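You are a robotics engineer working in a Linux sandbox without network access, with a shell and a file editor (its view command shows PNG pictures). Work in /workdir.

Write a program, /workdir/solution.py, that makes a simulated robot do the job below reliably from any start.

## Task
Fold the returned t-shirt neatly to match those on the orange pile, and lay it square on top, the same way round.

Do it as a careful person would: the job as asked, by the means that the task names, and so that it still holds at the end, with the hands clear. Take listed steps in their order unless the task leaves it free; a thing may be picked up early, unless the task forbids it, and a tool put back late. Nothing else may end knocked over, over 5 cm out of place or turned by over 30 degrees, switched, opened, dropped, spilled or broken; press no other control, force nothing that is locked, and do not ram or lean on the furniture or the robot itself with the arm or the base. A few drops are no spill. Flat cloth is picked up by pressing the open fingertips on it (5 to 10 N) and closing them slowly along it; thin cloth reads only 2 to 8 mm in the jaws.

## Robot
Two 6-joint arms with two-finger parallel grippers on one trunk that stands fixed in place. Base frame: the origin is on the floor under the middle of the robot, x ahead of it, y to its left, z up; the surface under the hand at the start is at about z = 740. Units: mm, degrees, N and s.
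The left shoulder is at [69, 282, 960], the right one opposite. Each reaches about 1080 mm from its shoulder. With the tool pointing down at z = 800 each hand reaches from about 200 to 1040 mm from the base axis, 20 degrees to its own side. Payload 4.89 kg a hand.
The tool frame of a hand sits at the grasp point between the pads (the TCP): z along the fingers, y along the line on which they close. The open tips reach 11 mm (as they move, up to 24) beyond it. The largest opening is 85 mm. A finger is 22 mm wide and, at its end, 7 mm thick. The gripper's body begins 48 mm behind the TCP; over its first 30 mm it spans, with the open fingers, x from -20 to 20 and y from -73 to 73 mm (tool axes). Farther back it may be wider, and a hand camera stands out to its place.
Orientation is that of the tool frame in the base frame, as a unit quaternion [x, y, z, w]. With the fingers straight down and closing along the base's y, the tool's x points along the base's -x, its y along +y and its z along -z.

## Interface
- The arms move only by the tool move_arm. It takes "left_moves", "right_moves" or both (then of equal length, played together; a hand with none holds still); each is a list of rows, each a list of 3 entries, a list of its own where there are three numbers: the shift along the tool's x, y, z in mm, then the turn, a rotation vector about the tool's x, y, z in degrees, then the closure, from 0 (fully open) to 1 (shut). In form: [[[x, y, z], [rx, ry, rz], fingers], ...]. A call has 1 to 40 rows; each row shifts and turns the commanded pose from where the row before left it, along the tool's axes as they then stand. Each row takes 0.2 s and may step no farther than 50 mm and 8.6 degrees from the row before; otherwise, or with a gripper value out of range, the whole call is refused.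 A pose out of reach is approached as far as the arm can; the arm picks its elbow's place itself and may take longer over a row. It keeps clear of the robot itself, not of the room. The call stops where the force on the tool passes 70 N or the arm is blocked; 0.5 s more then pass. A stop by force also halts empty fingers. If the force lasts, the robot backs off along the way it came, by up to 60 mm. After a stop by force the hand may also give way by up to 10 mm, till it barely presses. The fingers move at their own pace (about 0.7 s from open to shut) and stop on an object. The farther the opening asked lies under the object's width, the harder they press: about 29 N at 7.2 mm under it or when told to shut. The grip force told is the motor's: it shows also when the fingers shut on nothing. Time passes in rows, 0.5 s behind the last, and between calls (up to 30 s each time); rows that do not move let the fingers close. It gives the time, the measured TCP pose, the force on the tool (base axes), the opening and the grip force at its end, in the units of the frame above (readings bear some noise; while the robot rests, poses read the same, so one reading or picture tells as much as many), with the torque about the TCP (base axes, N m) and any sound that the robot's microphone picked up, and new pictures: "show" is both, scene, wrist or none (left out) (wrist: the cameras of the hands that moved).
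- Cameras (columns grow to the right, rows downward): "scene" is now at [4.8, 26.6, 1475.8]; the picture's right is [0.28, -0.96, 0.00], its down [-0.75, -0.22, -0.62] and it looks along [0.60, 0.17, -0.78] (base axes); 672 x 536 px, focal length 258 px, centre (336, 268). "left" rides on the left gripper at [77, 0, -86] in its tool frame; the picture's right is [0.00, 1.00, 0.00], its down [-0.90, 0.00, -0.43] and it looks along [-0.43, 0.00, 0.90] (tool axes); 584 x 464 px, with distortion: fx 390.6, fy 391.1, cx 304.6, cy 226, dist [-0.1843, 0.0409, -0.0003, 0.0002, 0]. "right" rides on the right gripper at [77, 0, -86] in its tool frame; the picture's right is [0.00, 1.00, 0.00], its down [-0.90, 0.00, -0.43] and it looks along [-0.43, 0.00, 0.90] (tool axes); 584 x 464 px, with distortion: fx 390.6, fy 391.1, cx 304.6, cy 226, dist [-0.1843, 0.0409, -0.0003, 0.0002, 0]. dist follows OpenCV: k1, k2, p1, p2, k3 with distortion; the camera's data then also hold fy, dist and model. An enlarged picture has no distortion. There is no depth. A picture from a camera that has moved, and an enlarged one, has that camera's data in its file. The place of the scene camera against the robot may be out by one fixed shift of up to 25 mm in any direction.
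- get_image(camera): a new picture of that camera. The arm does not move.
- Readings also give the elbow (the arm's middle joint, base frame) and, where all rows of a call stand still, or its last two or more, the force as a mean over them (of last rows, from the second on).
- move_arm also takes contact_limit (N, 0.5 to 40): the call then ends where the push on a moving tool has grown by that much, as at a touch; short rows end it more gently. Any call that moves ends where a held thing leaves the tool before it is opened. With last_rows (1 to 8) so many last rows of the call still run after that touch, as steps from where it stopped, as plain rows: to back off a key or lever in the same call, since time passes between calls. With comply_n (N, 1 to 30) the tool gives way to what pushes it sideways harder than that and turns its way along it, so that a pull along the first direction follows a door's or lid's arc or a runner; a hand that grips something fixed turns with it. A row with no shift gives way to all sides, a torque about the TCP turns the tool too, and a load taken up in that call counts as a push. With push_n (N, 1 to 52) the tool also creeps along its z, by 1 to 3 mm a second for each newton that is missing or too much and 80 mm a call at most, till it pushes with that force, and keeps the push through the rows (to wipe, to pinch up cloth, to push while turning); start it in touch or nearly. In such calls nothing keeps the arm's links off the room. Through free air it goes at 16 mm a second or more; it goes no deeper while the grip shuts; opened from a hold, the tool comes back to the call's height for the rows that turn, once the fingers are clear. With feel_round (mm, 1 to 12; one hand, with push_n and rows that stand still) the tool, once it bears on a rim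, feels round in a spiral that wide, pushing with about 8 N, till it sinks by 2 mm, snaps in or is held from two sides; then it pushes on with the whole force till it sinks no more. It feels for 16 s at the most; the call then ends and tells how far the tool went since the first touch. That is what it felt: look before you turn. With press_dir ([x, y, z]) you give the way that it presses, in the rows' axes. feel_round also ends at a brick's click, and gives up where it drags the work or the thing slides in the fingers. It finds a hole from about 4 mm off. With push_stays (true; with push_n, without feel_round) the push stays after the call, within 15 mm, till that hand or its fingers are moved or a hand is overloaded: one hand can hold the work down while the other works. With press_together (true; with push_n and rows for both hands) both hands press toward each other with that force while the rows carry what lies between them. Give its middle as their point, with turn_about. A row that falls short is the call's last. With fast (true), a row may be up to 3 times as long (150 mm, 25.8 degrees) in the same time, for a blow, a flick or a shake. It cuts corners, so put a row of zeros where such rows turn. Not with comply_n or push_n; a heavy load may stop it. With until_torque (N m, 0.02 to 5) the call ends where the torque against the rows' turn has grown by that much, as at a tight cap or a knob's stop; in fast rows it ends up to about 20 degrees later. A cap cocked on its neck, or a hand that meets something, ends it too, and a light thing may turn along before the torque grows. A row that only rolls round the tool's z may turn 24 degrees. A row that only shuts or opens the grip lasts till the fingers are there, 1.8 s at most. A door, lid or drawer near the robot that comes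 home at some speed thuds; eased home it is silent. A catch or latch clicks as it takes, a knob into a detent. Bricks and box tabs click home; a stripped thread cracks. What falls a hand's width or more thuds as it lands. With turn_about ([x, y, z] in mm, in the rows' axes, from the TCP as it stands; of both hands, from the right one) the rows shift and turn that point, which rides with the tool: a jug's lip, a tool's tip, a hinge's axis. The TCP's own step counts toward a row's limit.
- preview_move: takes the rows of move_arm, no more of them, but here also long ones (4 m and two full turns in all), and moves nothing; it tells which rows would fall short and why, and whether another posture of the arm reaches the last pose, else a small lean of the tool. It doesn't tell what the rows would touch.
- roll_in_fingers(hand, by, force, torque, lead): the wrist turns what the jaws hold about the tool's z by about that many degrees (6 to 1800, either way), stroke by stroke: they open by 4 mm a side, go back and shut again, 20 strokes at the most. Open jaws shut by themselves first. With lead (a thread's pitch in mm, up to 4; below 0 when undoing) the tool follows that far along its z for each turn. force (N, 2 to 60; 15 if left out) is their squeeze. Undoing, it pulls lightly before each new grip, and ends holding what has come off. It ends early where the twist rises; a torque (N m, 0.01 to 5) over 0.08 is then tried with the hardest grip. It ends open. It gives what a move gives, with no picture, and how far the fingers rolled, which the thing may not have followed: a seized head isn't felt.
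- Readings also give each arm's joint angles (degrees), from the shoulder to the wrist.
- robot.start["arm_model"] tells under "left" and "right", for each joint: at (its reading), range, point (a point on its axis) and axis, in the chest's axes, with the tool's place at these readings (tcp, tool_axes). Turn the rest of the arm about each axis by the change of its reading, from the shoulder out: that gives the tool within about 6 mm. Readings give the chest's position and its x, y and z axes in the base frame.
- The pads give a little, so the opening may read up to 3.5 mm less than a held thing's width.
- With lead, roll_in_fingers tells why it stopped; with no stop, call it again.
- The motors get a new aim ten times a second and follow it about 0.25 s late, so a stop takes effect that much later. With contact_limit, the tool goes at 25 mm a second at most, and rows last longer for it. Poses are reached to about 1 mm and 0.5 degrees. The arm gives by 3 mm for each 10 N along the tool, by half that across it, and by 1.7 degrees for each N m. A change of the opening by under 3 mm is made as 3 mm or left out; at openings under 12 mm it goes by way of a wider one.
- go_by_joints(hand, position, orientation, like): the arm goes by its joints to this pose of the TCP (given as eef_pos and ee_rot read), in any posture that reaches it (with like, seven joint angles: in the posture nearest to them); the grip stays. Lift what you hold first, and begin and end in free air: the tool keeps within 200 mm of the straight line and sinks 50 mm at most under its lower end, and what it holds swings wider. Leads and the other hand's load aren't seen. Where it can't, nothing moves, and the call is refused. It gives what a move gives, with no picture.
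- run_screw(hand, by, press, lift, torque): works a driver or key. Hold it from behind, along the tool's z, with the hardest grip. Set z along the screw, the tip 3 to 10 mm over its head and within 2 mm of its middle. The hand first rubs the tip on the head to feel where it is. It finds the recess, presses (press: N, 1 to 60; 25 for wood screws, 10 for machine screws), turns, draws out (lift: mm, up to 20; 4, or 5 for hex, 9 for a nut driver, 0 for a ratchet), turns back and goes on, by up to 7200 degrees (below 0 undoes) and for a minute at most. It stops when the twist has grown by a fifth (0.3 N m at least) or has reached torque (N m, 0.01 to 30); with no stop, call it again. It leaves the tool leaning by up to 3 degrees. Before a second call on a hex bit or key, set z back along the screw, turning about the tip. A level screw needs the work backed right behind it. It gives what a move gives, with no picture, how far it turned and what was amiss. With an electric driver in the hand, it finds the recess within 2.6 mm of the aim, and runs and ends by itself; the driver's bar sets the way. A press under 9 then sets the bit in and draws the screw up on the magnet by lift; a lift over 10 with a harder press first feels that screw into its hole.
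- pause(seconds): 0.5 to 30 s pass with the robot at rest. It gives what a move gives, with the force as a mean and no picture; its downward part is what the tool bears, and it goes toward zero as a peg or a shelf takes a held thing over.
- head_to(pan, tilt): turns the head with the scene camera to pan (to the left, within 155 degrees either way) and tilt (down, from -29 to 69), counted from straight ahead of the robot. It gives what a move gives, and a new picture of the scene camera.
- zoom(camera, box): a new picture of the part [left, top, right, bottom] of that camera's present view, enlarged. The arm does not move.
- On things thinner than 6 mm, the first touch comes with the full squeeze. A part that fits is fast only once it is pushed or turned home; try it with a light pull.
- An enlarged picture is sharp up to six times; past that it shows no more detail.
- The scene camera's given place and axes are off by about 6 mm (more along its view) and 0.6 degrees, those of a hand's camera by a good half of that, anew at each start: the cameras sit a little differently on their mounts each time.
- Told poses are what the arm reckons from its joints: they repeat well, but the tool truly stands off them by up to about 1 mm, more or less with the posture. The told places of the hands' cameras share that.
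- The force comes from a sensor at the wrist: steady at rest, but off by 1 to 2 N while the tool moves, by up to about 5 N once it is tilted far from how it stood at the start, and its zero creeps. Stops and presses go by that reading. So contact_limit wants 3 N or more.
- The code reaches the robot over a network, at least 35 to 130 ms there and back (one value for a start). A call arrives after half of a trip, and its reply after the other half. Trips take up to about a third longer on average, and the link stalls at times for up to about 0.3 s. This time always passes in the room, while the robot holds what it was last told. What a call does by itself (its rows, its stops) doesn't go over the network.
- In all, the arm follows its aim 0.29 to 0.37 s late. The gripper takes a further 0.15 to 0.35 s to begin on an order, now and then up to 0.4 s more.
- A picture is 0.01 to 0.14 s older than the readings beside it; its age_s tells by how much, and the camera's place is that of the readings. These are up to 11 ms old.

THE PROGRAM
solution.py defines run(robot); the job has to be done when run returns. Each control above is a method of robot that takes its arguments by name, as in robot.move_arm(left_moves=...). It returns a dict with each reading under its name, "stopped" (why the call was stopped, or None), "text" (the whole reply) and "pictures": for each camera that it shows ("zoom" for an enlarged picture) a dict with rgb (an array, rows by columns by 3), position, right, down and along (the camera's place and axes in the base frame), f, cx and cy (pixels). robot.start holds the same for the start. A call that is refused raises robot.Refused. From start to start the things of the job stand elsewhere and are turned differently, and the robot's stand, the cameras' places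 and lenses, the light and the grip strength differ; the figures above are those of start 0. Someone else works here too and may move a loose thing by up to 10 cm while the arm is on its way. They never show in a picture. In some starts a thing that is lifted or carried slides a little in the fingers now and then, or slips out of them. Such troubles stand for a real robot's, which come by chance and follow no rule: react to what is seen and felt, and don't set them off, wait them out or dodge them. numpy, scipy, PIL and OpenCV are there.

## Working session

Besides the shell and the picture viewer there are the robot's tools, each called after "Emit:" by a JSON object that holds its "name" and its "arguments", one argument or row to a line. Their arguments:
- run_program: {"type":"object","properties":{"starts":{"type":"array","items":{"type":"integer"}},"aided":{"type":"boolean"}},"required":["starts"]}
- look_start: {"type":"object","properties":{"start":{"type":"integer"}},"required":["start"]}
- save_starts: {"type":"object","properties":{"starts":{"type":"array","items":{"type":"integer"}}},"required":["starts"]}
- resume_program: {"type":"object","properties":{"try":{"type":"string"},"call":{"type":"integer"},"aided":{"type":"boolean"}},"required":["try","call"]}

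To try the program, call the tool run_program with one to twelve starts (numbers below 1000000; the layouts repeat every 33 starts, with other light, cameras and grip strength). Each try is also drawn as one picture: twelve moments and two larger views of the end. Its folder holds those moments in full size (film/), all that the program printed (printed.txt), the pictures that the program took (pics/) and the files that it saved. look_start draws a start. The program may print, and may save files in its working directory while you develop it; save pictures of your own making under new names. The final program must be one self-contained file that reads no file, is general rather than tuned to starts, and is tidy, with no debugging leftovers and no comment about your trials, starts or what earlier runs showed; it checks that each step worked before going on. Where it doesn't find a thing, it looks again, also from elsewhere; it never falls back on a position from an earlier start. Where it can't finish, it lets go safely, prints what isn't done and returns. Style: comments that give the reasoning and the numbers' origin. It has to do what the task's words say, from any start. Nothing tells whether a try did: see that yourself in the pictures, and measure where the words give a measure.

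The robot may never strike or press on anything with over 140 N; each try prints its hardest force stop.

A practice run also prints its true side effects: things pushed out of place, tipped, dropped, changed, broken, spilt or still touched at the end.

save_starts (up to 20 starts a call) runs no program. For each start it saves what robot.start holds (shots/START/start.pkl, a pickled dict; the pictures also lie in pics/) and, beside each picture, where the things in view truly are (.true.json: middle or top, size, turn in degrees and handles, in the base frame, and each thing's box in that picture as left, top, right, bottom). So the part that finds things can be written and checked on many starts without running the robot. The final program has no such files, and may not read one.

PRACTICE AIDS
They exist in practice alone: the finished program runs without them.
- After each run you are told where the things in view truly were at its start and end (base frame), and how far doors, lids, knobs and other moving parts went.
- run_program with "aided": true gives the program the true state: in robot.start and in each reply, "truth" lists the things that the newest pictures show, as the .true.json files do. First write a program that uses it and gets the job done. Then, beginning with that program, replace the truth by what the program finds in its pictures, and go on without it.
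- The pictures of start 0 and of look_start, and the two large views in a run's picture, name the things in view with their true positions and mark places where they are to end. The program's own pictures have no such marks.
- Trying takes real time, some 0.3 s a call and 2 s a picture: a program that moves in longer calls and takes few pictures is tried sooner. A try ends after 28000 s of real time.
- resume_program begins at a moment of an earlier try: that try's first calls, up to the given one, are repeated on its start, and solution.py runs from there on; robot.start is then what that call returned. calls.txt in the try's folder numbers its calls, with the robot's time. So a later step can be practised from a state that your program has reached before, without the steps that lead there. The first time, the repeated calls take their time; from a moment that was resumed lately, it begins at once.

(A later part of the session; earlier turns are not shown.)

```bash
cd /workdir; cat src/20_vision.py src/30_shirt.py
```

```text
# ---------------------------------------------------------------- seeing

CELL = 2.0  # side of a cell of the plan, which covers all that the arms reach
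PLAN_ORIGIN = vec(150, -1200)
PLAN = PLAN_ORIGIN + CELL * np.moveaxis(np.indices((550, 1200)), 0, -1)


def cell_of(places):
    return np.rint((np.asarray(places) - PLAN_ORIGIN) / CELL).astype(int)


def value_at(grid, places):
    cells = np.clip(cell_of(places), 0, np.array(grid.shape[:2]) - 1)
    return grid[cells[..., 0], cells[..., 1]]


def polygon_mask(corners):
    mask = np.zeros(PLAN.shape[:2], np.uint8)
    cv2.fillPoly(mask, [cell_of(corners)[:, ::-1].astype(np.int32)], 1)
    return mask > 0


def grown(mask, by):
    """The mask widened by so many mm all round, or narrowed if negative."""
    size = 2 * int(round(abs(by) / CELL)) + 1
    disc = cv2.getStructuringElement(cv2.MORPH_ELLIPSE, (size, size))
    return (cv2.dilate if by > 0 else cv2.erode)(mask.astype(np.uint8), disc) > 0


def area(mask):
    return float(mask.sum()) * CELL ** 2


def blobs(mask, least_area):
    """The connected parts of a mask, largest first."""
    labels, _ = ndimage.label(mask)
    sizes = np.bincount(labels.ravel())[1:] * CELL ** 2
    return [labels == i + 1 for i in np.argsort(-sizes) if sizes[i] >= least_area]


def to_pixels(picture, x, y):
    """Pixel coordinates of the rays (x, y, 1) in the camera's axes."""
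    if picture.get("dist") is not None:
        r2 = np.minimum(x * x + y * y, 2.0)
        stretch = 1 + picture["dist"][0] * r2 + picture["dist"][1] * r2 * r2
        x, y = x * stretch, y * stretch
    return picture["cx"] + picture["f"] * x, picture["cy"] + picture.get("fy", picture["f"]) * y


def unhidden_pixels(picture):
    """Which pixels show the room: a hand's camera also sees its own two fingers."""
    clear = np.ones(picture["rgb"].shape[:2], np.uint8)
    clear[:3] = clear[-3:] = clear[:, :3] = clear[:, -3:] = 0
    if "opening" in picture:
        inner = picture["opening"] / 2 - 3
        end = 27 - 13 * (picture["opening"] / 85) ** 2
        # Corners of a finger and of its linkage in the tool frame, with a little margin.
        parts = ([(x, y, z) for x in (-13, 13) for y, z in
                  ((inner, end), (inner + 13, end), (inner + 20, -35), (inner, -35))],
                 [(x, y, z) for x in (-19, 19) for y, z in
                  ((inner + 3, -30), (inner + 36, -30), (76, -60), (inner - 9, -60))])
        for part in parts:
            for side in (1, -1):
                x, y, z = (np.array(part) * (1, side, 1) - (77, 0, -86)).T
                depth = 0.90 * z - 0.43 * x
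                u, v = to_pixels(picture, y / depth, (-0.90 * x - 0.43 * z) / depth)
                cv2.fillConvexPoly(clear, cv2.convexHull(np.c_[u, v].astype(np.int32)), 0)
    return clear


def sample(picture, points):
    """The colours that a picture shows at these points in space, and where it shows them."""
    rays = (points - picture["position"]).astype(np.float32)
    depth = np.maximum(rays @ np.float32(picture["along"]), 1)
    u, v = to_pixels(picture, rays @ np.float32(picture["right"]) / depth,
                     rays @ np.float32(picture["down"]) / depth)
    u, v = u.astype(np.float32), v.astype(np.float32)
    smooth = cv2.GaussianBlur(picture["rgb"].astype(np.float32), (0, 0), 0.8)
    seen = cv2.remap(unhidden_pixels(picture), u, v, cv2.INTER_NEAREST) > 0
    return cv2.remap(smooth, u, v, cv2.INTER_LINEAR), seen & (depth > 1)


def redness(rgb):
    """About 0.24 on the orange cloth and under 0.05 on the table, the floor and the print."""
    return (rgb[..., 0] - rgb[..., 1]) / (rgb.sum(-1) + 15)


ORANGE = 0.10


class View:
    """Pictures laid out as one plan, true for things at the given height."""

    def __init__(self, pictures, height=3.0):
        self.pictures = pictures
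        points = np.dstack([PLAN, np.full(PLAN.shape[:2], TABLE_Z + height)])
        total = np.zeros(PLAN.shape[:2], np.float32)
        self.rgb = np.zeros(points.shape, np.float32)
        for picture in pictures:
            rgb, seen = sample(picture, points)
            # The steepest view errs least over thick cloth; dark grey is the other gripper.
            rays = points - picture["position"]
            weight = seen * (rays[..., 2] ** 2 / (rays ** 2).sum(-1)) ** 6
            weight[(rgb.max(-1) < 70) & (np.ptp(rgb, axis=-1) < 12)] *= 1e-3
            self.rgb += rgb * weight[..., None]
            total += weight
        self.seen = total > 0
        self.rgb[self.seen] /= total[self.seen, None]
        self.orange = grown(grown(redness(self.rgb) > ORANGE, -2), 2)
        self.cloth = ndimage.binary_fill_holes(self.orange)


def blueness(rgb):
    """Even all over the table, shadows included, and some 0.08 lower on the floor."""
    return (rgb[..., 2] - rgb[..., 0]) / (rgb.sum(-1) + 15)


class Box:
    """The rectangle that cloth fills, with its axis from the foot end to the collar end.

    The axis is refined from a first guess along the two sides, up to straight mm from the foot.
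    """

    def __init__(self, mask, axis, straight=np.inf):
        points = PLAN[mask]
        self.axis = axis
        for _ in range(4):
            along, across = points @ self.axis, points @ left_of(self.axis)
            foot, head = np.percentile(along, (0.15, 99.85))
            # The ends, with their round corners, are left out.
            stations = np.linspace(foot + 25, min(head - 45, foot + straight), 12)
            slices = [across[abs(along - station) < 5] for station in stations]
            if min(map(len, slices)) == 0:
                raise Setback("the cloth has no even outline")
            sides = np.array([(cut.min(), cut.max()) for cut in slices])
            self.foot = self.axis * foot + left_of(self.axis) * sides.mean()
            slope = np.polyfit(stations, sides.mean(1), 1)[0]
            self.axis = unit(self.axis + slope * left_of(self.axis))
        self.length = head - foot + CELL
        self.width = float(np.mean(sides[:, 1] - sides[:, 0])) + CELL
        self.centre = self.point(0, self.length / 2)
        self.fill = area(mask) / (self.length * self.width)

    def point(self, across, up):
        """The place so far to the left of the axis and up from the foot."""
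        return self.foot + across * left_of(self.axis) + up * self.axis

    def local(self, places):
        """The reverse of point."""
        return (places - self.foot) @ left_of(self.axis), (places - self.foot) @ self.axis

    def corners(self):
        return np.array([self.point(side * self.width / 2, end * self.length)
                         for side, end in ((1, 1), (-1, 1), (-1, 0), (1, 0))])

    def overhang(self, mask):
        """How far the cloth of a mask sticks out over the rectangle."""
        across, up = self.local(PLAN[mask])
        return max(abs(across).max() - self.width / 2, -up.min(), up.max() - self.length)

# ---------------------------------------------------------------- the shirt

# The shirt as measured lying flat; heights up the shirt count from the hem.
SHIRT_LENGTH = 428.0
SHIRT_WIDTH = 315.0
ARMPITS = 250.0
PRINT_AREA = 4900.0
MARGIN = 6.0  # seen from above, the pile's rounded edges make it look this much too small


def extreme(cloth, near, direction, radius):
    """The end of the cloth in a direction, within a radius of a place."""
    points = PLAN[cloth]
    points = points[np.linalg.norm(points - near, axis=1) < radius]
    if len(points) < 20:
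        raise Setback("no cloth where an end of the shirt should be")
    reach = points @ direction
    return points[reach > reach.max() - 4].mean(0)


def edge(cloth, through, direction, lane):
    """The end of the cloth in a direction, within a lane so wide through a place."""
    return extreme(cloth & (abs((PLAN - through) @ left_of(direction)) < lane / 2),
                   through, direction, 130)


def print_on(view, cloth):
    """The print is the only part of the shirt that is not orange."""
    return cloth & ~view.orange


def shows_print(view, cloth):
    return area(print_on(view, cloth)) > PRINT_AREA / 3


class Hem:
    """The end of an outline that is most like the hem: square, and as wide as the shirt.

    up points from it to the collar. Only ends that face the robot within 40 degrees are tried,
    since the two hands must stand side by side to take one.
    """
    BAND = 150.0

    def __init__(self, cloth):
        points = PLAN[cloth]
        self.squareness = -np.inf
        for angle in range(-40, 41):
            up = towards(angle)
            along, across = points @ up, points @ left_of(up)
            foot = np.percentile(along, 0.5)
            band = across[along < foot + self.BAND]
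            low, high = np.percentile(band, (0.5, 99.5))
            squareness = len(band) * CELL ** 2 / (self.BAND * max(high - low, 200))
            squareness -= max(abs(high - low - SHIRT_WIDTH) - 15, 0) / 400
            if squareness > self.squareness:
                self.squareness, self.up = squareness, up
                self.corners = sorted((foot * up + side * left_of(up) for side in (low, high)),
                                      key=lambda corner: -corner[1])
        self.lies_free = self.squareness > 0.92


class Neckline:
    """The collar end of an outline, matched with that of the open shirt.

    There the neck's two points are 102 apart, with a dip of 11 between them, and the shoulders
    slope by 1 in 2. The misfit is up to 3 mm on a collar that lies as it should.
    """

    def __init__(self, box, cloth):
        across, up = box.local(PLAN[cloth])
        lanes, span = np.arange(-129, 130, 3.0), np.arange(-72, 73, 3.0)
        outline = [up[abs(across - lane) < CELL].max(initial=0) for lane in lanes]
        shape = np.where(abs(span) < 51, 11 * ((span / 51) ** 2 - 1), (51 - abs(span)) / 2)
        fits = []
        for middle in range(-55, 56):
            rest = np.interp(middle + span, lanes, outline) - shape
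            slope, top = np.polyfit(span, rest, 1)
            fits.append((np.mean(abs(rest - slope * span - top)), middle, top, slope))
        self.misfit, self.across, self.up, self.slope = min(fits)
        self.middle = box.point(self.across, self.up)


class Body(Box):
    """The shirt lying at full length, open or with its sides folded in."""

    def __init__(self, cloth, up):
        super().__init__(cloth, up, straight=ARMPITS - 35)
        self.neck = Neckline(self, cloth)

    def check(self, width, slack, name):
        """Tucks and pleats show as a wrong size, or as a neck that is out of shape or askew."""
        log(name, "L %.0f W %.0f (%.0f) dir %.1f fill %.2f" % (self.length, self.width, width, heading(self.axis), self.fill), "neck %.0f %.0f slope %.2f misfit %.1f" % (self.neck.across, self.neck.up, self.neck.slope, self.neck.misfit), "foot", self.foot.round())  #DBG
        if (abs(self.length - SHIRT_LENGTH) > 22 or abs(self.width - width) > slack
                or self.neck.misfit > 5 or abs(self.neck.slope) > 0.25):
            raise Setback(f"{name} does not lie true")


class Stack(Box):
    """Folded cloth that lies face up: the pile, the returned shirt, or the one on the other."""

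    def __init__(self, view, cloth, height):
        self.view, self.cloth, self.height = view, cloth, height
        printed = print_on(view, cloth)
        self.print_area, self.print_at = area(printed), PLAN[printed].mean(0)
        # The print is on the chest, in the half away from the collar.
        collar_side = PLAN[cloth].mean(0) - self.print_at
        angle = cv2.minAreaRect(PLAN[cloth].astype(np.float32))[2]
        super().__init__(cloth, max((towards(angle + turn) for turn in (0, 90, 180, 270)),
                                    key=lambda axis: axis @ collar_side))
        self.is_square = self.fill > 0.87
        self.neck = Neckline(self, cloth)

    def flaw(self, pile):
        """In what this is not folded like the shirts on the pile, if in anything.

        The limits are some 5 mm inside those of the task, for the error of the measurement.
        """
        if max(abs(self.length - pile.length - MARGIN), abs(self.width - pile.width - MARGIN)) > 19:
            return "is not the size of the others"
        if not self.is_square or self.overhang(self.cloth) > 13:
            return "is not square"
        if abs(self.neck.across) > 24:
            return "has its collar off the middle"
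        # A pleat across the chest hides part of the print.
        if self.print_area < 0.8 * pile.print_area:
            return "is not smooth"
        return None
```

```bash
cd /workdir; cat src/40_job.py src/50_spread.py
```

```text
# ---------------------------------------------------------------- hands on cloth

JAWS = 46.0  # opening for a pinch: about 25 mm of cloth under the jaws gives a firm hold
DRAW = 125.0  # a sleeve is tucked in by up to 60 mm, and unrolls when drawn twice as far


def pinch_pose(hand, place, closing, usual_yaw=0.0, usual_lean=0.0):
    """The hand on the table with its jaws closing along a direction.

    Both fingertips should touch, so it leans about the closing line, by 30 degrees at most,
    which keeps the camera off the table. Any other way it leans only a little, and only if it must.
    """
    plane = arm_plane(hand, pose(place, 0))[0]
    yaws = [heading(closing) + turn for turn in (-270, -90, 90, 270)]
    # The wrist rolls by 175 degrees either way from the arm's plane.
    yaw = min((y for y in yaws if abs(y - plane) < 150), key=lambda y: abs(y - usual_yaw))
    poses = [pose(place, 0, yaw, angle * left_of(closing))
             for angle in sorted(range(-30, 31, 2), key=lambda angle: abs(angle - usual_lean))]
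    for p in poses:
        if in_reach(hand, p):
            return p
    return leaned_into_reach(hand, max(poses, key=lambda p: arm_plane(hand, p)[1]), most=12)


def raised(p, by):
    return p + (0, 0, by, 0, 0, 0)


def shifted(p, by):
    return p + (by[0], by[1], 0, 0, 0, 0)


class Workplace:
    """The table, the pile and the free room beside it, and the ways to look and to pinch there."""

    def __init__(self, robot):
        self.robot = robot
        self.arms = Arms(robot)
        self.table_colour = {}
        # Till the table has been surveyed, the hands stand aside from straight ahead.
        self.front, self.middle = 390.0, 0.0

    # Looking

    def picture(self, hand):
        picture = dict(self.robot.get_image(camera=hand)["pictures"][hand])
        picture["opening"] = self.arms.reading[hand + "_opening"]
        return picture

    def look(self, centre, hands=HANDS, height=3.0):
        """With the cameras outward, each hand sees 740 by 370 mm on its side of the centre."""
        self.arms.move({hand: pose(centre + (0, 190 * SIDE[hand]), 400, -90 * SIDE[hand])
                        for hand in hands}, opening=85.0)
        return View([self.picture(hand) for hand in hands], height)

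    def look_down(self, hand, place):
        """A picture from straight above a place; leaning 13 degrees centres the unhidden view."""
        outward = vec(0, SIDE[hand])
        p = pose(place - 42 * outward, 370, -90 * SIDE[hand], 13 * outward)
        # A slight lean gains 40 mm of reach; what is farther still is seen from short of it.
        plane, spare = arm_plane(hand, p)
        p = shifted(p, min(spare + 40, 0) * towards(plane))
        self.arms.move({hand: p, OTHER[hand]: self.stand_aside(OTHER[hand])}, opening=85.0)
        return self.picture(hand)

    def shirt_in(self, view, needed=True):
        """The cloth in a view that is not the pile."""
        free = grown(grown(view.cloth & self.over_table & ~self.pile_room, -4), 4)
        found = blobs(free, 8000)
        if not found and needed:
            raise Setback("the shirt is not in view")
        return view.cloth & grown(found[0], 10) if found else None

    def find_shirt(self, near):
        """A view of the shirt and its mask, which is None if the shirt lies on the pile."""
        view = self.look(np.clip(near, (520, self.middle - 200), (760, self.middle + 200)), height=8)
        free_end = vec(self.centre[0], self.ends[OTHER[self.carrier]] + 150 * SIDE[self.carrier])
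        for spot in (self.pile.centre + 130 * self.pile.axis, (self.pile.centre + self.centre) / 2,
                     free_end, None):
            cloth = self.shirt_in(view, needed=False)
            if cloth is not None:
                return view, cloth
            if spot is not None:
                view = View([self.look_down(self.nearer_hand(spot), spot)], 8)
        if self.feel_pile() < self.pile.height + 3:
            raise Setback("the shirt is nowhere on the table")
        return View([self.look_down(self.carrier, self.pile.centre)], self.pile.height), None

    def nearer_hand(self, place):
        return "left" if place[1] > self.middle else "right"

    def find_roughly(self):
        """Where the head camera sees the orange thing nearest to the robot's middle."""
        picture = self.robot.get_image(camera="scene")["pictures"]["scene"]
        for pan in (0, 40, -40, None):
            places = [PLAN[blob].mean(0) for blob in blobs(View([picture], 25).cloth, 12000)]
            if places:
                return min(places, key=lambda place: abs(place[1]))
            if pan is not None:
                picture = self.robot.head_to(pan=pan, tilt=48)["pictures"]["scene"]
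        raise GiveUp("no shirt is in view")

    def table_in(self, hand, picture):
        """What a picture shows at all, and what of it is the table or lies on it."""
        view = View([picture], 0)
        rgb = cv2.GaussianBlur(view.rgb, (0, 0), 1.0)
        around_cloth = grown(view.cloth, 50) & ~grown(view.cloth, 20) & view.seen
        if hand not in self.table_colour and around_cloth.any():
            self.table_colour[hand] = np.median(rgb[around_cloth], axis=0)
        # The floor is less blue than the table, and the robot's own base is much darker.
        colour = self.table_colour.get(hand, np.full(3, np.inf))
        table = (rgb.sum(-1) > 0.62 * colour.sum()) & (blueness(rgb) > blueness(colour) - 0.04)
        return view.seen, view.seen & (table | grown(view.cloth, 15))

    def survey(self):
        """Find the table's edges and the pile, and choose the place to work at."""
        heap = self.find_roughly()
        pictures = self.look(np.clip(heap, (520, -250), (760, 250))).pictures
        seen, table = np.any([self.table_in(*pair) for pair in zip(HANDS, pictures)], axis=0)
        for hand in (*HANDS * 4, None):
            top = PLAN[max(blobs(grown(grown(table, -16), 16), 1e4), key=area, default=table)]
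            (self.near, right), (self.far, left) = np.percentile(top, (0.2, 99.8), axis=0)
            self.ends = {"left": left, "right": right}
            if hand is None:
                break
            # Each hand follows the table to its end, and stays well inside what is known of it.
            side, middle = SIDE[hand], min(self.near + 380, 760)
            beyond = [(x, self.ends[hand] + 25 * side) for x in np.arange(-250, 251, 10) + middle]
            if value_at(seen & ~table, beyond).sum() < 10:
                self.arms.move({hand: pose((middle, self.ends[hand] - 130 * side), 400, 0,
                                           (-8, 14 * side))})
                pictures.append(self.picture(hand))
                more_seen, more_table = self.table_in(hand, pictures[-1])
                seen, table = seen | more_seen, table | more_table
        self.over_table = polygon_mask([(self.near - 60, left + 60), (self.far + 60, left + 60),
                                        (self.far + 60, right - 60), (self.near - 60, right - 60)])

        things = [PLAN[thing].mean(0)
                  for thing in blobs(View(pictures, 30).cloth & self.over_table, 8000)[:2]]
        log_survey(self, pictures, table)  #DBG
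        if len(things) < 2:
            raise Setback("the pile and the returned shirt were not both found")
        things.sort(key=lambda thing: norm(thing - heap))
        self.front = max(self.near, 390.0)  # nearer than this the arms are cramped
        for heap, pile in (things, things[::-1]):
            self.carrier = "left" if pile[1] > heap[1] else "right"
            # Seen from above, a guess at its height finds the pile well enough to touch it.
            if self.measure_pile(pile, 40) and self.measure_pile(self.pile.centre, self.feel_pile()):
                self.choose_work_place()
                return heap
        raise Setback("no pile of folded shirts was found")

    def choose_work_place(self):
        """Both arms reach best straight ahead.

        The spread shirt needs 265 mm to either side, and on one of them room to be drawn aside.
        """
        room = dict(self.ends)
        room[self.carrier] = min(self.pile.corners()[:, 1] * SIDE[self.carrier]) * SIDE[self.carrier]
        self.room = room["right"] + 20, room["left"] - 20
        middles = {side: float(np.clip(0, self.room[0] + 265 + DRAW * (side == "right"),
                                       self.room[1] - 265 - DRAW * (side == "left")))
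                   for side in (OTHER[self.carrier], self.carrier)}
        self.roomy_side = min(middles, key=lambda side: abs(middles[side]))
        self.middle = middles[self.roomy_side]
        self.centre = vec(min(self.front + 250, 760), self.middle)
        log("room", np.round(self.room), "middle", round(self.middle), self.roomy_side)  #DBG
        self.robot.head_to(pan=heading(self.centre), tilt=42)  #DBG

    def look_at_stack(self, place, height):
        """Measure the folded cloth of this height about a place; None if it shows no print."""
        for _ in range(3):
            # From two sides, so that each end is seen from nearly straight above. The outline is
            # that of the rounded edges, some 6 mm under the top.
            view = View([self.look_down(self.carrier, place + (shift, 0)) for shift in (-70, 70)],
                        height - 6)
            cloth = self.blob_at(view.cloth, place)
            off_centre, place = norm(PLAN[cloth].mean(0) - place), PLAN[cloth].mean(0)
            if off_centre < 30:
                break
        return Stack(view, cloth, height) if shows_print(view, cloth) else None

    def measure_pile(self, place, height):
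        """Measure the pile, if there is one about this place: a rectangle with a print on it."""
        stack = self.look_at_stack(place, height)
        if not (stack and stack.is_square):
            return False
        self.pile = stack
        self.pile_room = grown(polygon_mask(stack.corners()), 22)
        log_pile(self, stack.view)  #DBG
        return True

    def feel_pile(self):
        """The height of the pile, from a light touch on its middle with the fingers shut."""
        hand, arms = self.carrier, self.arms
        p = leaned_into_reach(hand, pose(self.pile.centre, 0, -90 * SIDE[hand]))
        arms.move({hand: raised(p, 130)}, opening=0.0)
        if not arms.move({hand: raised(p, 5)}, step=5, contact_limit=3):
            raise Setback("the pile is not where it was seen")
        height = arms.pose[hand][2]
        arms.move({hand: raised(p, 130)})
        log("felt", height)  #DBG
        return height

    @staticmethod
    def blob_at(mask, place):
        found = blobs(mask, 10000)
        if not found:
            raise Setback("the cloth is not in view")
        return min(found, key=lambda blob: norm(PLAN[blob].mean(0) - place))

    # Pinching

    def pinch(self, grips, view, thickness=12.0, tries=3):
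        """Pinch the cloth; grips give each hand's pose and the direction into the cloth.

        The fingertips press on it and shut. A hand that comes up empty tries farther in.
        """
        arms = self.arms
        if len(grips) == 2 and norm(grips["left"][0][:2] - grips["right"][0][:2]) < 135:
            raise Setback("there is no room for both hands")
        arms.move({hand: raised(p, thickness + 60) for hand, (p, _) in grips.items()}, opening=JAWS)
        self.check_unmoved(view, grips)
        for farther in range(0, 8 * tries, 8):
            spots = {hand: shifted(p, farther * inward) for hand, (p, inward) in grips.items()
                     if hand not in arms.holding}
            arms.move({hand: raised(p, thickness + 4) for hand, p in spots.items()}, opening=JAWS)
            for hand, p in spots.items():
                if not arms.move({hand: raised(p, -8)}, step=5, contact_limit=5):
                    raise Setback("the fingers met no table")
            # The touch leaves about 3 N; 1 mm more makes the 5 to 10 N that rucks the cloth up.
            arms.move({hand: raised(arms.pose[hand], -1) for hand in spots}, rest=6, opening=0.0)
            arms.holding |= {hand for hand in spots if arms.has_cloth(hand)}
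            if arms.holding >= set(grips):
                return
            arms.move({hand: raised(arms.pose[hand], 15) for hand in spots
                       if hand not in arms.holding})
        raise Missed("the cloth could not be pinched")

    def check_unmoved(self, view, grips):
        """Someone may have moved the cloth while the hands were on their way."""
        hand = next(iter(grips))
        now = View([self.picture(hand)], 6)
        around = np.linalg.norm(PLAN - grips[hand][0][:2], axis=-1) < 90
        around &= now.seen & view.seen
        gone = around & grown(view.orange, -25) & ~now.cloth
        come = around & now.orange & ~grown(view.cloth, 40)
        log_moved(self, area(gone), area(come), area(around))  #DBG
        if area(gone) + area(come) > 900:
            raise Missed("the shirt has been moved")

    def release(self, hands):
        """Open, and draw the fingers back along their own line so that they drag nothing."""
        arms = self.arms
        arms.move({hand: arms.pose[hand] for hand in hands}, rest=1, opening=36.0)
        arms.move({hand: arms.pose[hand] - np.append(
            tool_frame(arms.pose[hand])[1].apply([0, 0, 80]), (0, 0, 0)) for hand in hands}, step=30)

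    def stand_aside(self, hand):
        return pose((self.front + 130, self.middle + 430 * SIDE[hand]), 330, -90 * SIDE[hand])

    def put_down(self):
        """Lay whatever is held on the table and free both hands, whatever state they are in."""
        arms = self.arms
        held = [hand for hand in sorted(arms.holding) if arms.has_cloth(hand)]
        arms.holding.clear()
        self.withdraw([hand for hand in HANDS if hand not in held])
        if held:
            apart = 120 * (len(held) - 1)
            spots = {hand: self.centre + (0, apart * SIDE[hand]) for hand in held}
            with suppress(Setback):
                arms.move({hand: [arms.at_height(hand, max(arms.pose[hand][2], 300)),
                                  pose(spot, 300), pose(spot + (60, 0), 70)]
                           for hand, spot in spots.items()})
            self.withdraw(held)

    def withdraw(self, hands):
        """Open the hands and lift them aside. One may be in the other's way, so each tries twice."""
        arms = self.arms
        waiting = list(hands)
        for hand in waiting * 2:
            if hand in waiting:
                with suppress(Setback):
                    arms.move({hand: arms.pose[hand]}, rest=1, opening=85.0)
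                    arms.move({hand: [arms.at_height(hand, max(arms.pose[hand][2], 180)),
                                      self.stand_aside(hand)]})
                    waiting.remove(hand)
        for hand in waiting:
            tcp, rotation = tool_frame(self.stand_aside(hand))
            try:
                arms.reading = self.robot.go_by_joints(hand=hand, position=tcp.tolist(),
                                                       orientation=rotation.as_quat().tolist())
            except self.robot.Refused:
                raise GiveUp(f"the {hand} arm is stuck") from None
            arms.adopt(hand)

# ---------------------------------------------------------------- spreading the shirt out

class Spreading:
    """From a heap to a shirt flat on its face.

    The lowest point of a hanging shirt is a cuff or a hem corner, so taking it by that point
    twice gives two opposite ends. Stretched between them and dragged onto the table it lies
    smooth, doubled once, with both cuffs free. The same by the cuffs frees the hem corners,
    and by the hem corners it hangs open and can be laid flat.
    """

    def __init__(self, place):
        self.place = place
        self.arms = place.arms
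        self.random = np.random.default_rng(0)

    def take_anywhere(self, view, cloth):
        """Pinch an outlying part of the heap; chance picks among them so that retries differ."""
        place = self.place
        middle = PLAN[cloth].mean(0)
        rim = PLAN[grown(cloth, -14) & ~grown(cloth, -18) & ~grown(place.pile_room, 40)]
        rim = rim[(rim[:, 0] > place.near + 35) & (rim[:, 1] > place.ends["right"] + 35)
                  & (rim[:, 1] < place.ends["left"] - 35)]
        merit = np.linalg.norm(rim - middle, axis=1) + self.random.uniform(0, 25, len(rim))
        for spot in rim[np.argsort(-merit)][:400:10]:
            hand, inward = place.nearer_hand(spot), unit(middle - spot)
            try:
                p = pinch_pose(hand, spot, inward)
            except Setback:
                continue
            log_view(place, view, "heap", [spot])  #DBG
            self.arms.move({OTHER[hand]: place.stand_aside(OTHER[hand])})
            place.pinch({hand: (p, inward)}, view, thickness=70)
            return hand
        raise Setback("no part of the shirt can be reached")

    def take_from_pile(self, view):
        """Pinch the shirt in its middle and lift it straight up, so that it drags nothing along."""
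        place, hand, pile = self.place, self.place.carrier, self.place.pile
        spot = pile.centre + self.random.uniform(-25, 25, 2)
        place.pinch({hand: (pinch_pose(hand, spot, pile.axis, -90 * SIDE[hand]), pile.axis)},
                    view, thickness=pile.height + 70)
        self.arms.move({hand: self.arms.at_height(hand, 450)})
        return hand

    def trail(self, hand):
        """Let the shirt hang from one hand, then lay it out as a rope with its lowest point last.

        Returns the view, that point and the direction from it into the cloth.
        """
        place, arms, side = self.place, self.arms, SIDE[hand]
        start = vec(place.front + 120, place.middle - 170 * side)
        end = vec(start[0] + 270, np.clip(place.middle + 290 * side, *place.room) - 20 * side)
        # No two points of the shirt are over 500 mm apart, so from 535 mm it hangs free.
        arms.move({hand: [arms.at_height(hand, max(arms.pose[hand][2], 140)), pose(start, 535)],
                   OTHER[hand]: place.stand_aside(OTHER[hand])}, rest=2)
        arms.move({hand: pose(end, 90)}, step=40)
        view = place.look(place.centre - (60, 0), [OTHER[hand]], height=6)
        cloth = place.shirt_in(view)
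        tail = extreme(cloth, start, unit(start - end), 450)
        points = PLAN[cloth]
        inward = unit(points[np.linalg.norm(points - tail, axis=1) < 60].mean(0) - tail)
        log_view(place, view, "tail", [tail, tail + 30 * inward, end])  #DBG
        return view, tail, inward

    def take_opposite_ends(self, holder):
        place, arms = self.place, self.arms
        for least in (440, 432, 432, 420, 380):
            view, tail, inward = self.trail(holder)
            # Opposite ends are 520 mm apart, of which some 60 go into the rise to the hand.
            opposite = norm(tail - arms.place(holder)) > least
            log("tail gap", least, round(norm(tail - arms.place(holder))))  #DBG
            if not opposite:
                arms.move({holder: arms.at_height(holder, 40)})
                place.release([holder])
                arms.move({holder: place.stand_aside(holder)})
            holder = OTHER[holder]
            place.pinch({holder: (pinch_pose(holder, tail + 8 * inward, inward), inward)},
                        view, thickness=30)
            if opposite:
                return
        raise Setback("no two opposite ends were found")

    def pair(self, x, span, height, turn=0):
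        """Both hands side by side; turned by 90 their jaws close along x, cameras outward."""
        return {hand: pose((x, self.place.middle + span / 2 * SIDE[hand]), height,
                           -turn * SIDE[hand]) for hand in HANDS}

    def carry(self, stations, span, turn=0, **options):
        """Take both hands through a list of (x, height)."""
        pairs = [self.pair(x, span, height, turn) for x, height in stations]
        self.arms.move({hand: [pair[hand] for pair in pairs] for hand in HANDS}, **options)

    def lift_and_stretch(self, x, height, slack, longest, turn=0):
        """Lift with both hands and draw them apart till the cloth is taut. Returns the span."""
        arms = self.arms
        slack = np.clip(norm(arms.place("left") - arms.place("right")) - 15, 230, slack)
        arms.move({hand: [arms.at_height(hand, 110), p]
                   for hand, p in self.pair(x, slack, height, turn).items()}, rest=1)
        arms.move(self.pair(x, longest, height, turn), step=5, contact_limit=3)
        span = norm(arms.place("left") - arms.place("right"))
        log("span", round(span))  #DBG
        log_state(self.place, "stretched")  #DBG
        return span

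    def lay_doubled(self):
        """Lay the shirt down by the two far-apart points held. Returns where they came to lie."""
        x = self.place.front + 20
        # Held by opposite ends it hangs 300 mm deep; dragged on the table, it is drawn smooth.
        span = self.lift_and_stretch(x, 335, 390, 510)
        self.carry([(x + 330, 55), (x + 390, 10)], span - 20, step=40)
        ends = {hand: self.arms.place(hand) for hand in HANDS}
        self.place.release(HANDS)
        return ends

    def take_cuffs(self, view, cloth, ends):
        """Doubled from a cuff to a hem corner, the other cuff sticks out behind that corner."""
        points, line = PLAN[cloth], (ends["left"] + ends["right"]) / 2
        behind = {hand: unit((-1, 0.5 * SIDE[hand])) for hand in HANDS}
        free = max(HANDS, key=lambda hand: ((points - line) @ behind[hand]).max())
        held = OTHER[free]
        cuffs = {free: extreme(cloth, line, behind[free], 450),
                 held: extreme(cloth, ends[held], vec(0, SIDE[held]), 70)}
        if norm(cuffs["left"] - cuffs["right"]) < 280:
            raise Setback("the cuffs were not found")
        grips = {}
        for hand, cuff in cuffs.items():
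            inward = unit(points[np.linalg.norm(points - cuff, axis=1) < 60].mean(0) - cuff)
            grips[hand] = pinch_pose(hand, cuff + 10 * inward, inward), inward
        log_view(self.place, view, "cuffs", [p[:2] for p, _ in grips.values()])  #DBG
        self.place.pinch(grips, view, thickness=25)

    @staticmethod
    def hem_grip(hand, cloth, hem, corner):
        """A pinch across the hem's edge, just inside its left or right corner."""
        guess = hem.corners[HANDS.index(corner)]
        inward = -SIDE[corner] * left_of(hem.up)
        # The fingers need the edge where they come down, which a tucked corner changes.
        side = extreme(cloth, guess + 35 * hem.up + 10 * inward, -inward, 32)
        spot = edge(cloth, side + 15 * inward, -hem.up, 18) + 5 * hem.up
        return pinch_pose(hand, spot, hem.up, -90 * SIDE[hand]), hem.up

    def free_hem(self, holder):
        """From one hand's hold anywhere to a lay with the hem free."""
        place = self.place
        self.take_opposite_ends(holder)
        for turn in range(2):
            ends = self.lay_doubled()
            view = place.look(place.centre)
            cloth = place.shirt_in(view)
            hem = Hem(cloth)
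            log("squareness %.2f" % hem.squareness)  #DBG
            if hem.lies_free:
                return view, cloth, hem
            if turn == 0:
                self.take_cuffs(view, cloth, ends)
        log_view(place, view, "nohem", [])  #DBG
        raise Setback("the hem corners did not come free")

    def lay_by_hem(self, view, cloth, hem):
        """Hang the shirt by its hem corners and draw it onto the table, the hem toward the robot."""
        place = self.place
        grips = {hand: self.hem_grip(hand, cloth, hem, hand) for hand in HANDS}
        log_view(place, view, "hem", [p[:2] for p, _ in grips.values()])  #DBG
        place.pinch(grips, view, thickness=15)
        top = SHIRT_LENGTH + 15
        span = self.lift_and_stretch(place.front + 130, top, 265, 320, turn=90) - 12
        end = place.front + 55
        # Some 50 mm of sliding draws the collar end straight; the arms reach to x = 1050 up there.
        start = min(end + top + 50, 1050)
        self.carry([(start, top)], span, 90, rest=1)
        self.carry([(end + 70, 55), (end, 10)], span, 90, step=40)
        place.release(HANDS)
        view = place.look(place.centre)
        cloth = place.shirt_in(view)
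        log_view(place, view, "flat", [])  #DBG
        return view, cloth

    def spread(self, near, trust_hem):
        """Returns the view and the mask of the shirt lying open on its face."""
        place = self.place
        view, cloth = place.find_shirt(near)
        if cloth is None:
            view, cloth, hem = self.free_hem(self.take_from_pile(view))
        else:
            hem = Hem(cloth)
            if not (trust_hem and hem.lies_free):
                view, cloth, hem = self.free_hem(self.take_anywhere(view, cloth))
        view, cloth = self.lay_by_hem(view, cloth, hem)
        if shows_print(view, cloth):
            # Each hand keeps to one side of the shirt all through, so the hands change sides
            # if one begins anew with the other's corner.
            hand = "right" if place.middle < 0 else "left"
            self.arms.move({OTHER[hand]: place.stand_aside(OTHER[hand])})
            place.pinch({hand: self.hem_grip(hand, cloth, Hem(cloth), OTHER[hand])}, view)
            view, cloth = self.lay_by_hem(*self.free_hem(hand))
        if shows_print(view, cloth):
            raise Setback("the shirt lies on its back")
        return view, cloth
```

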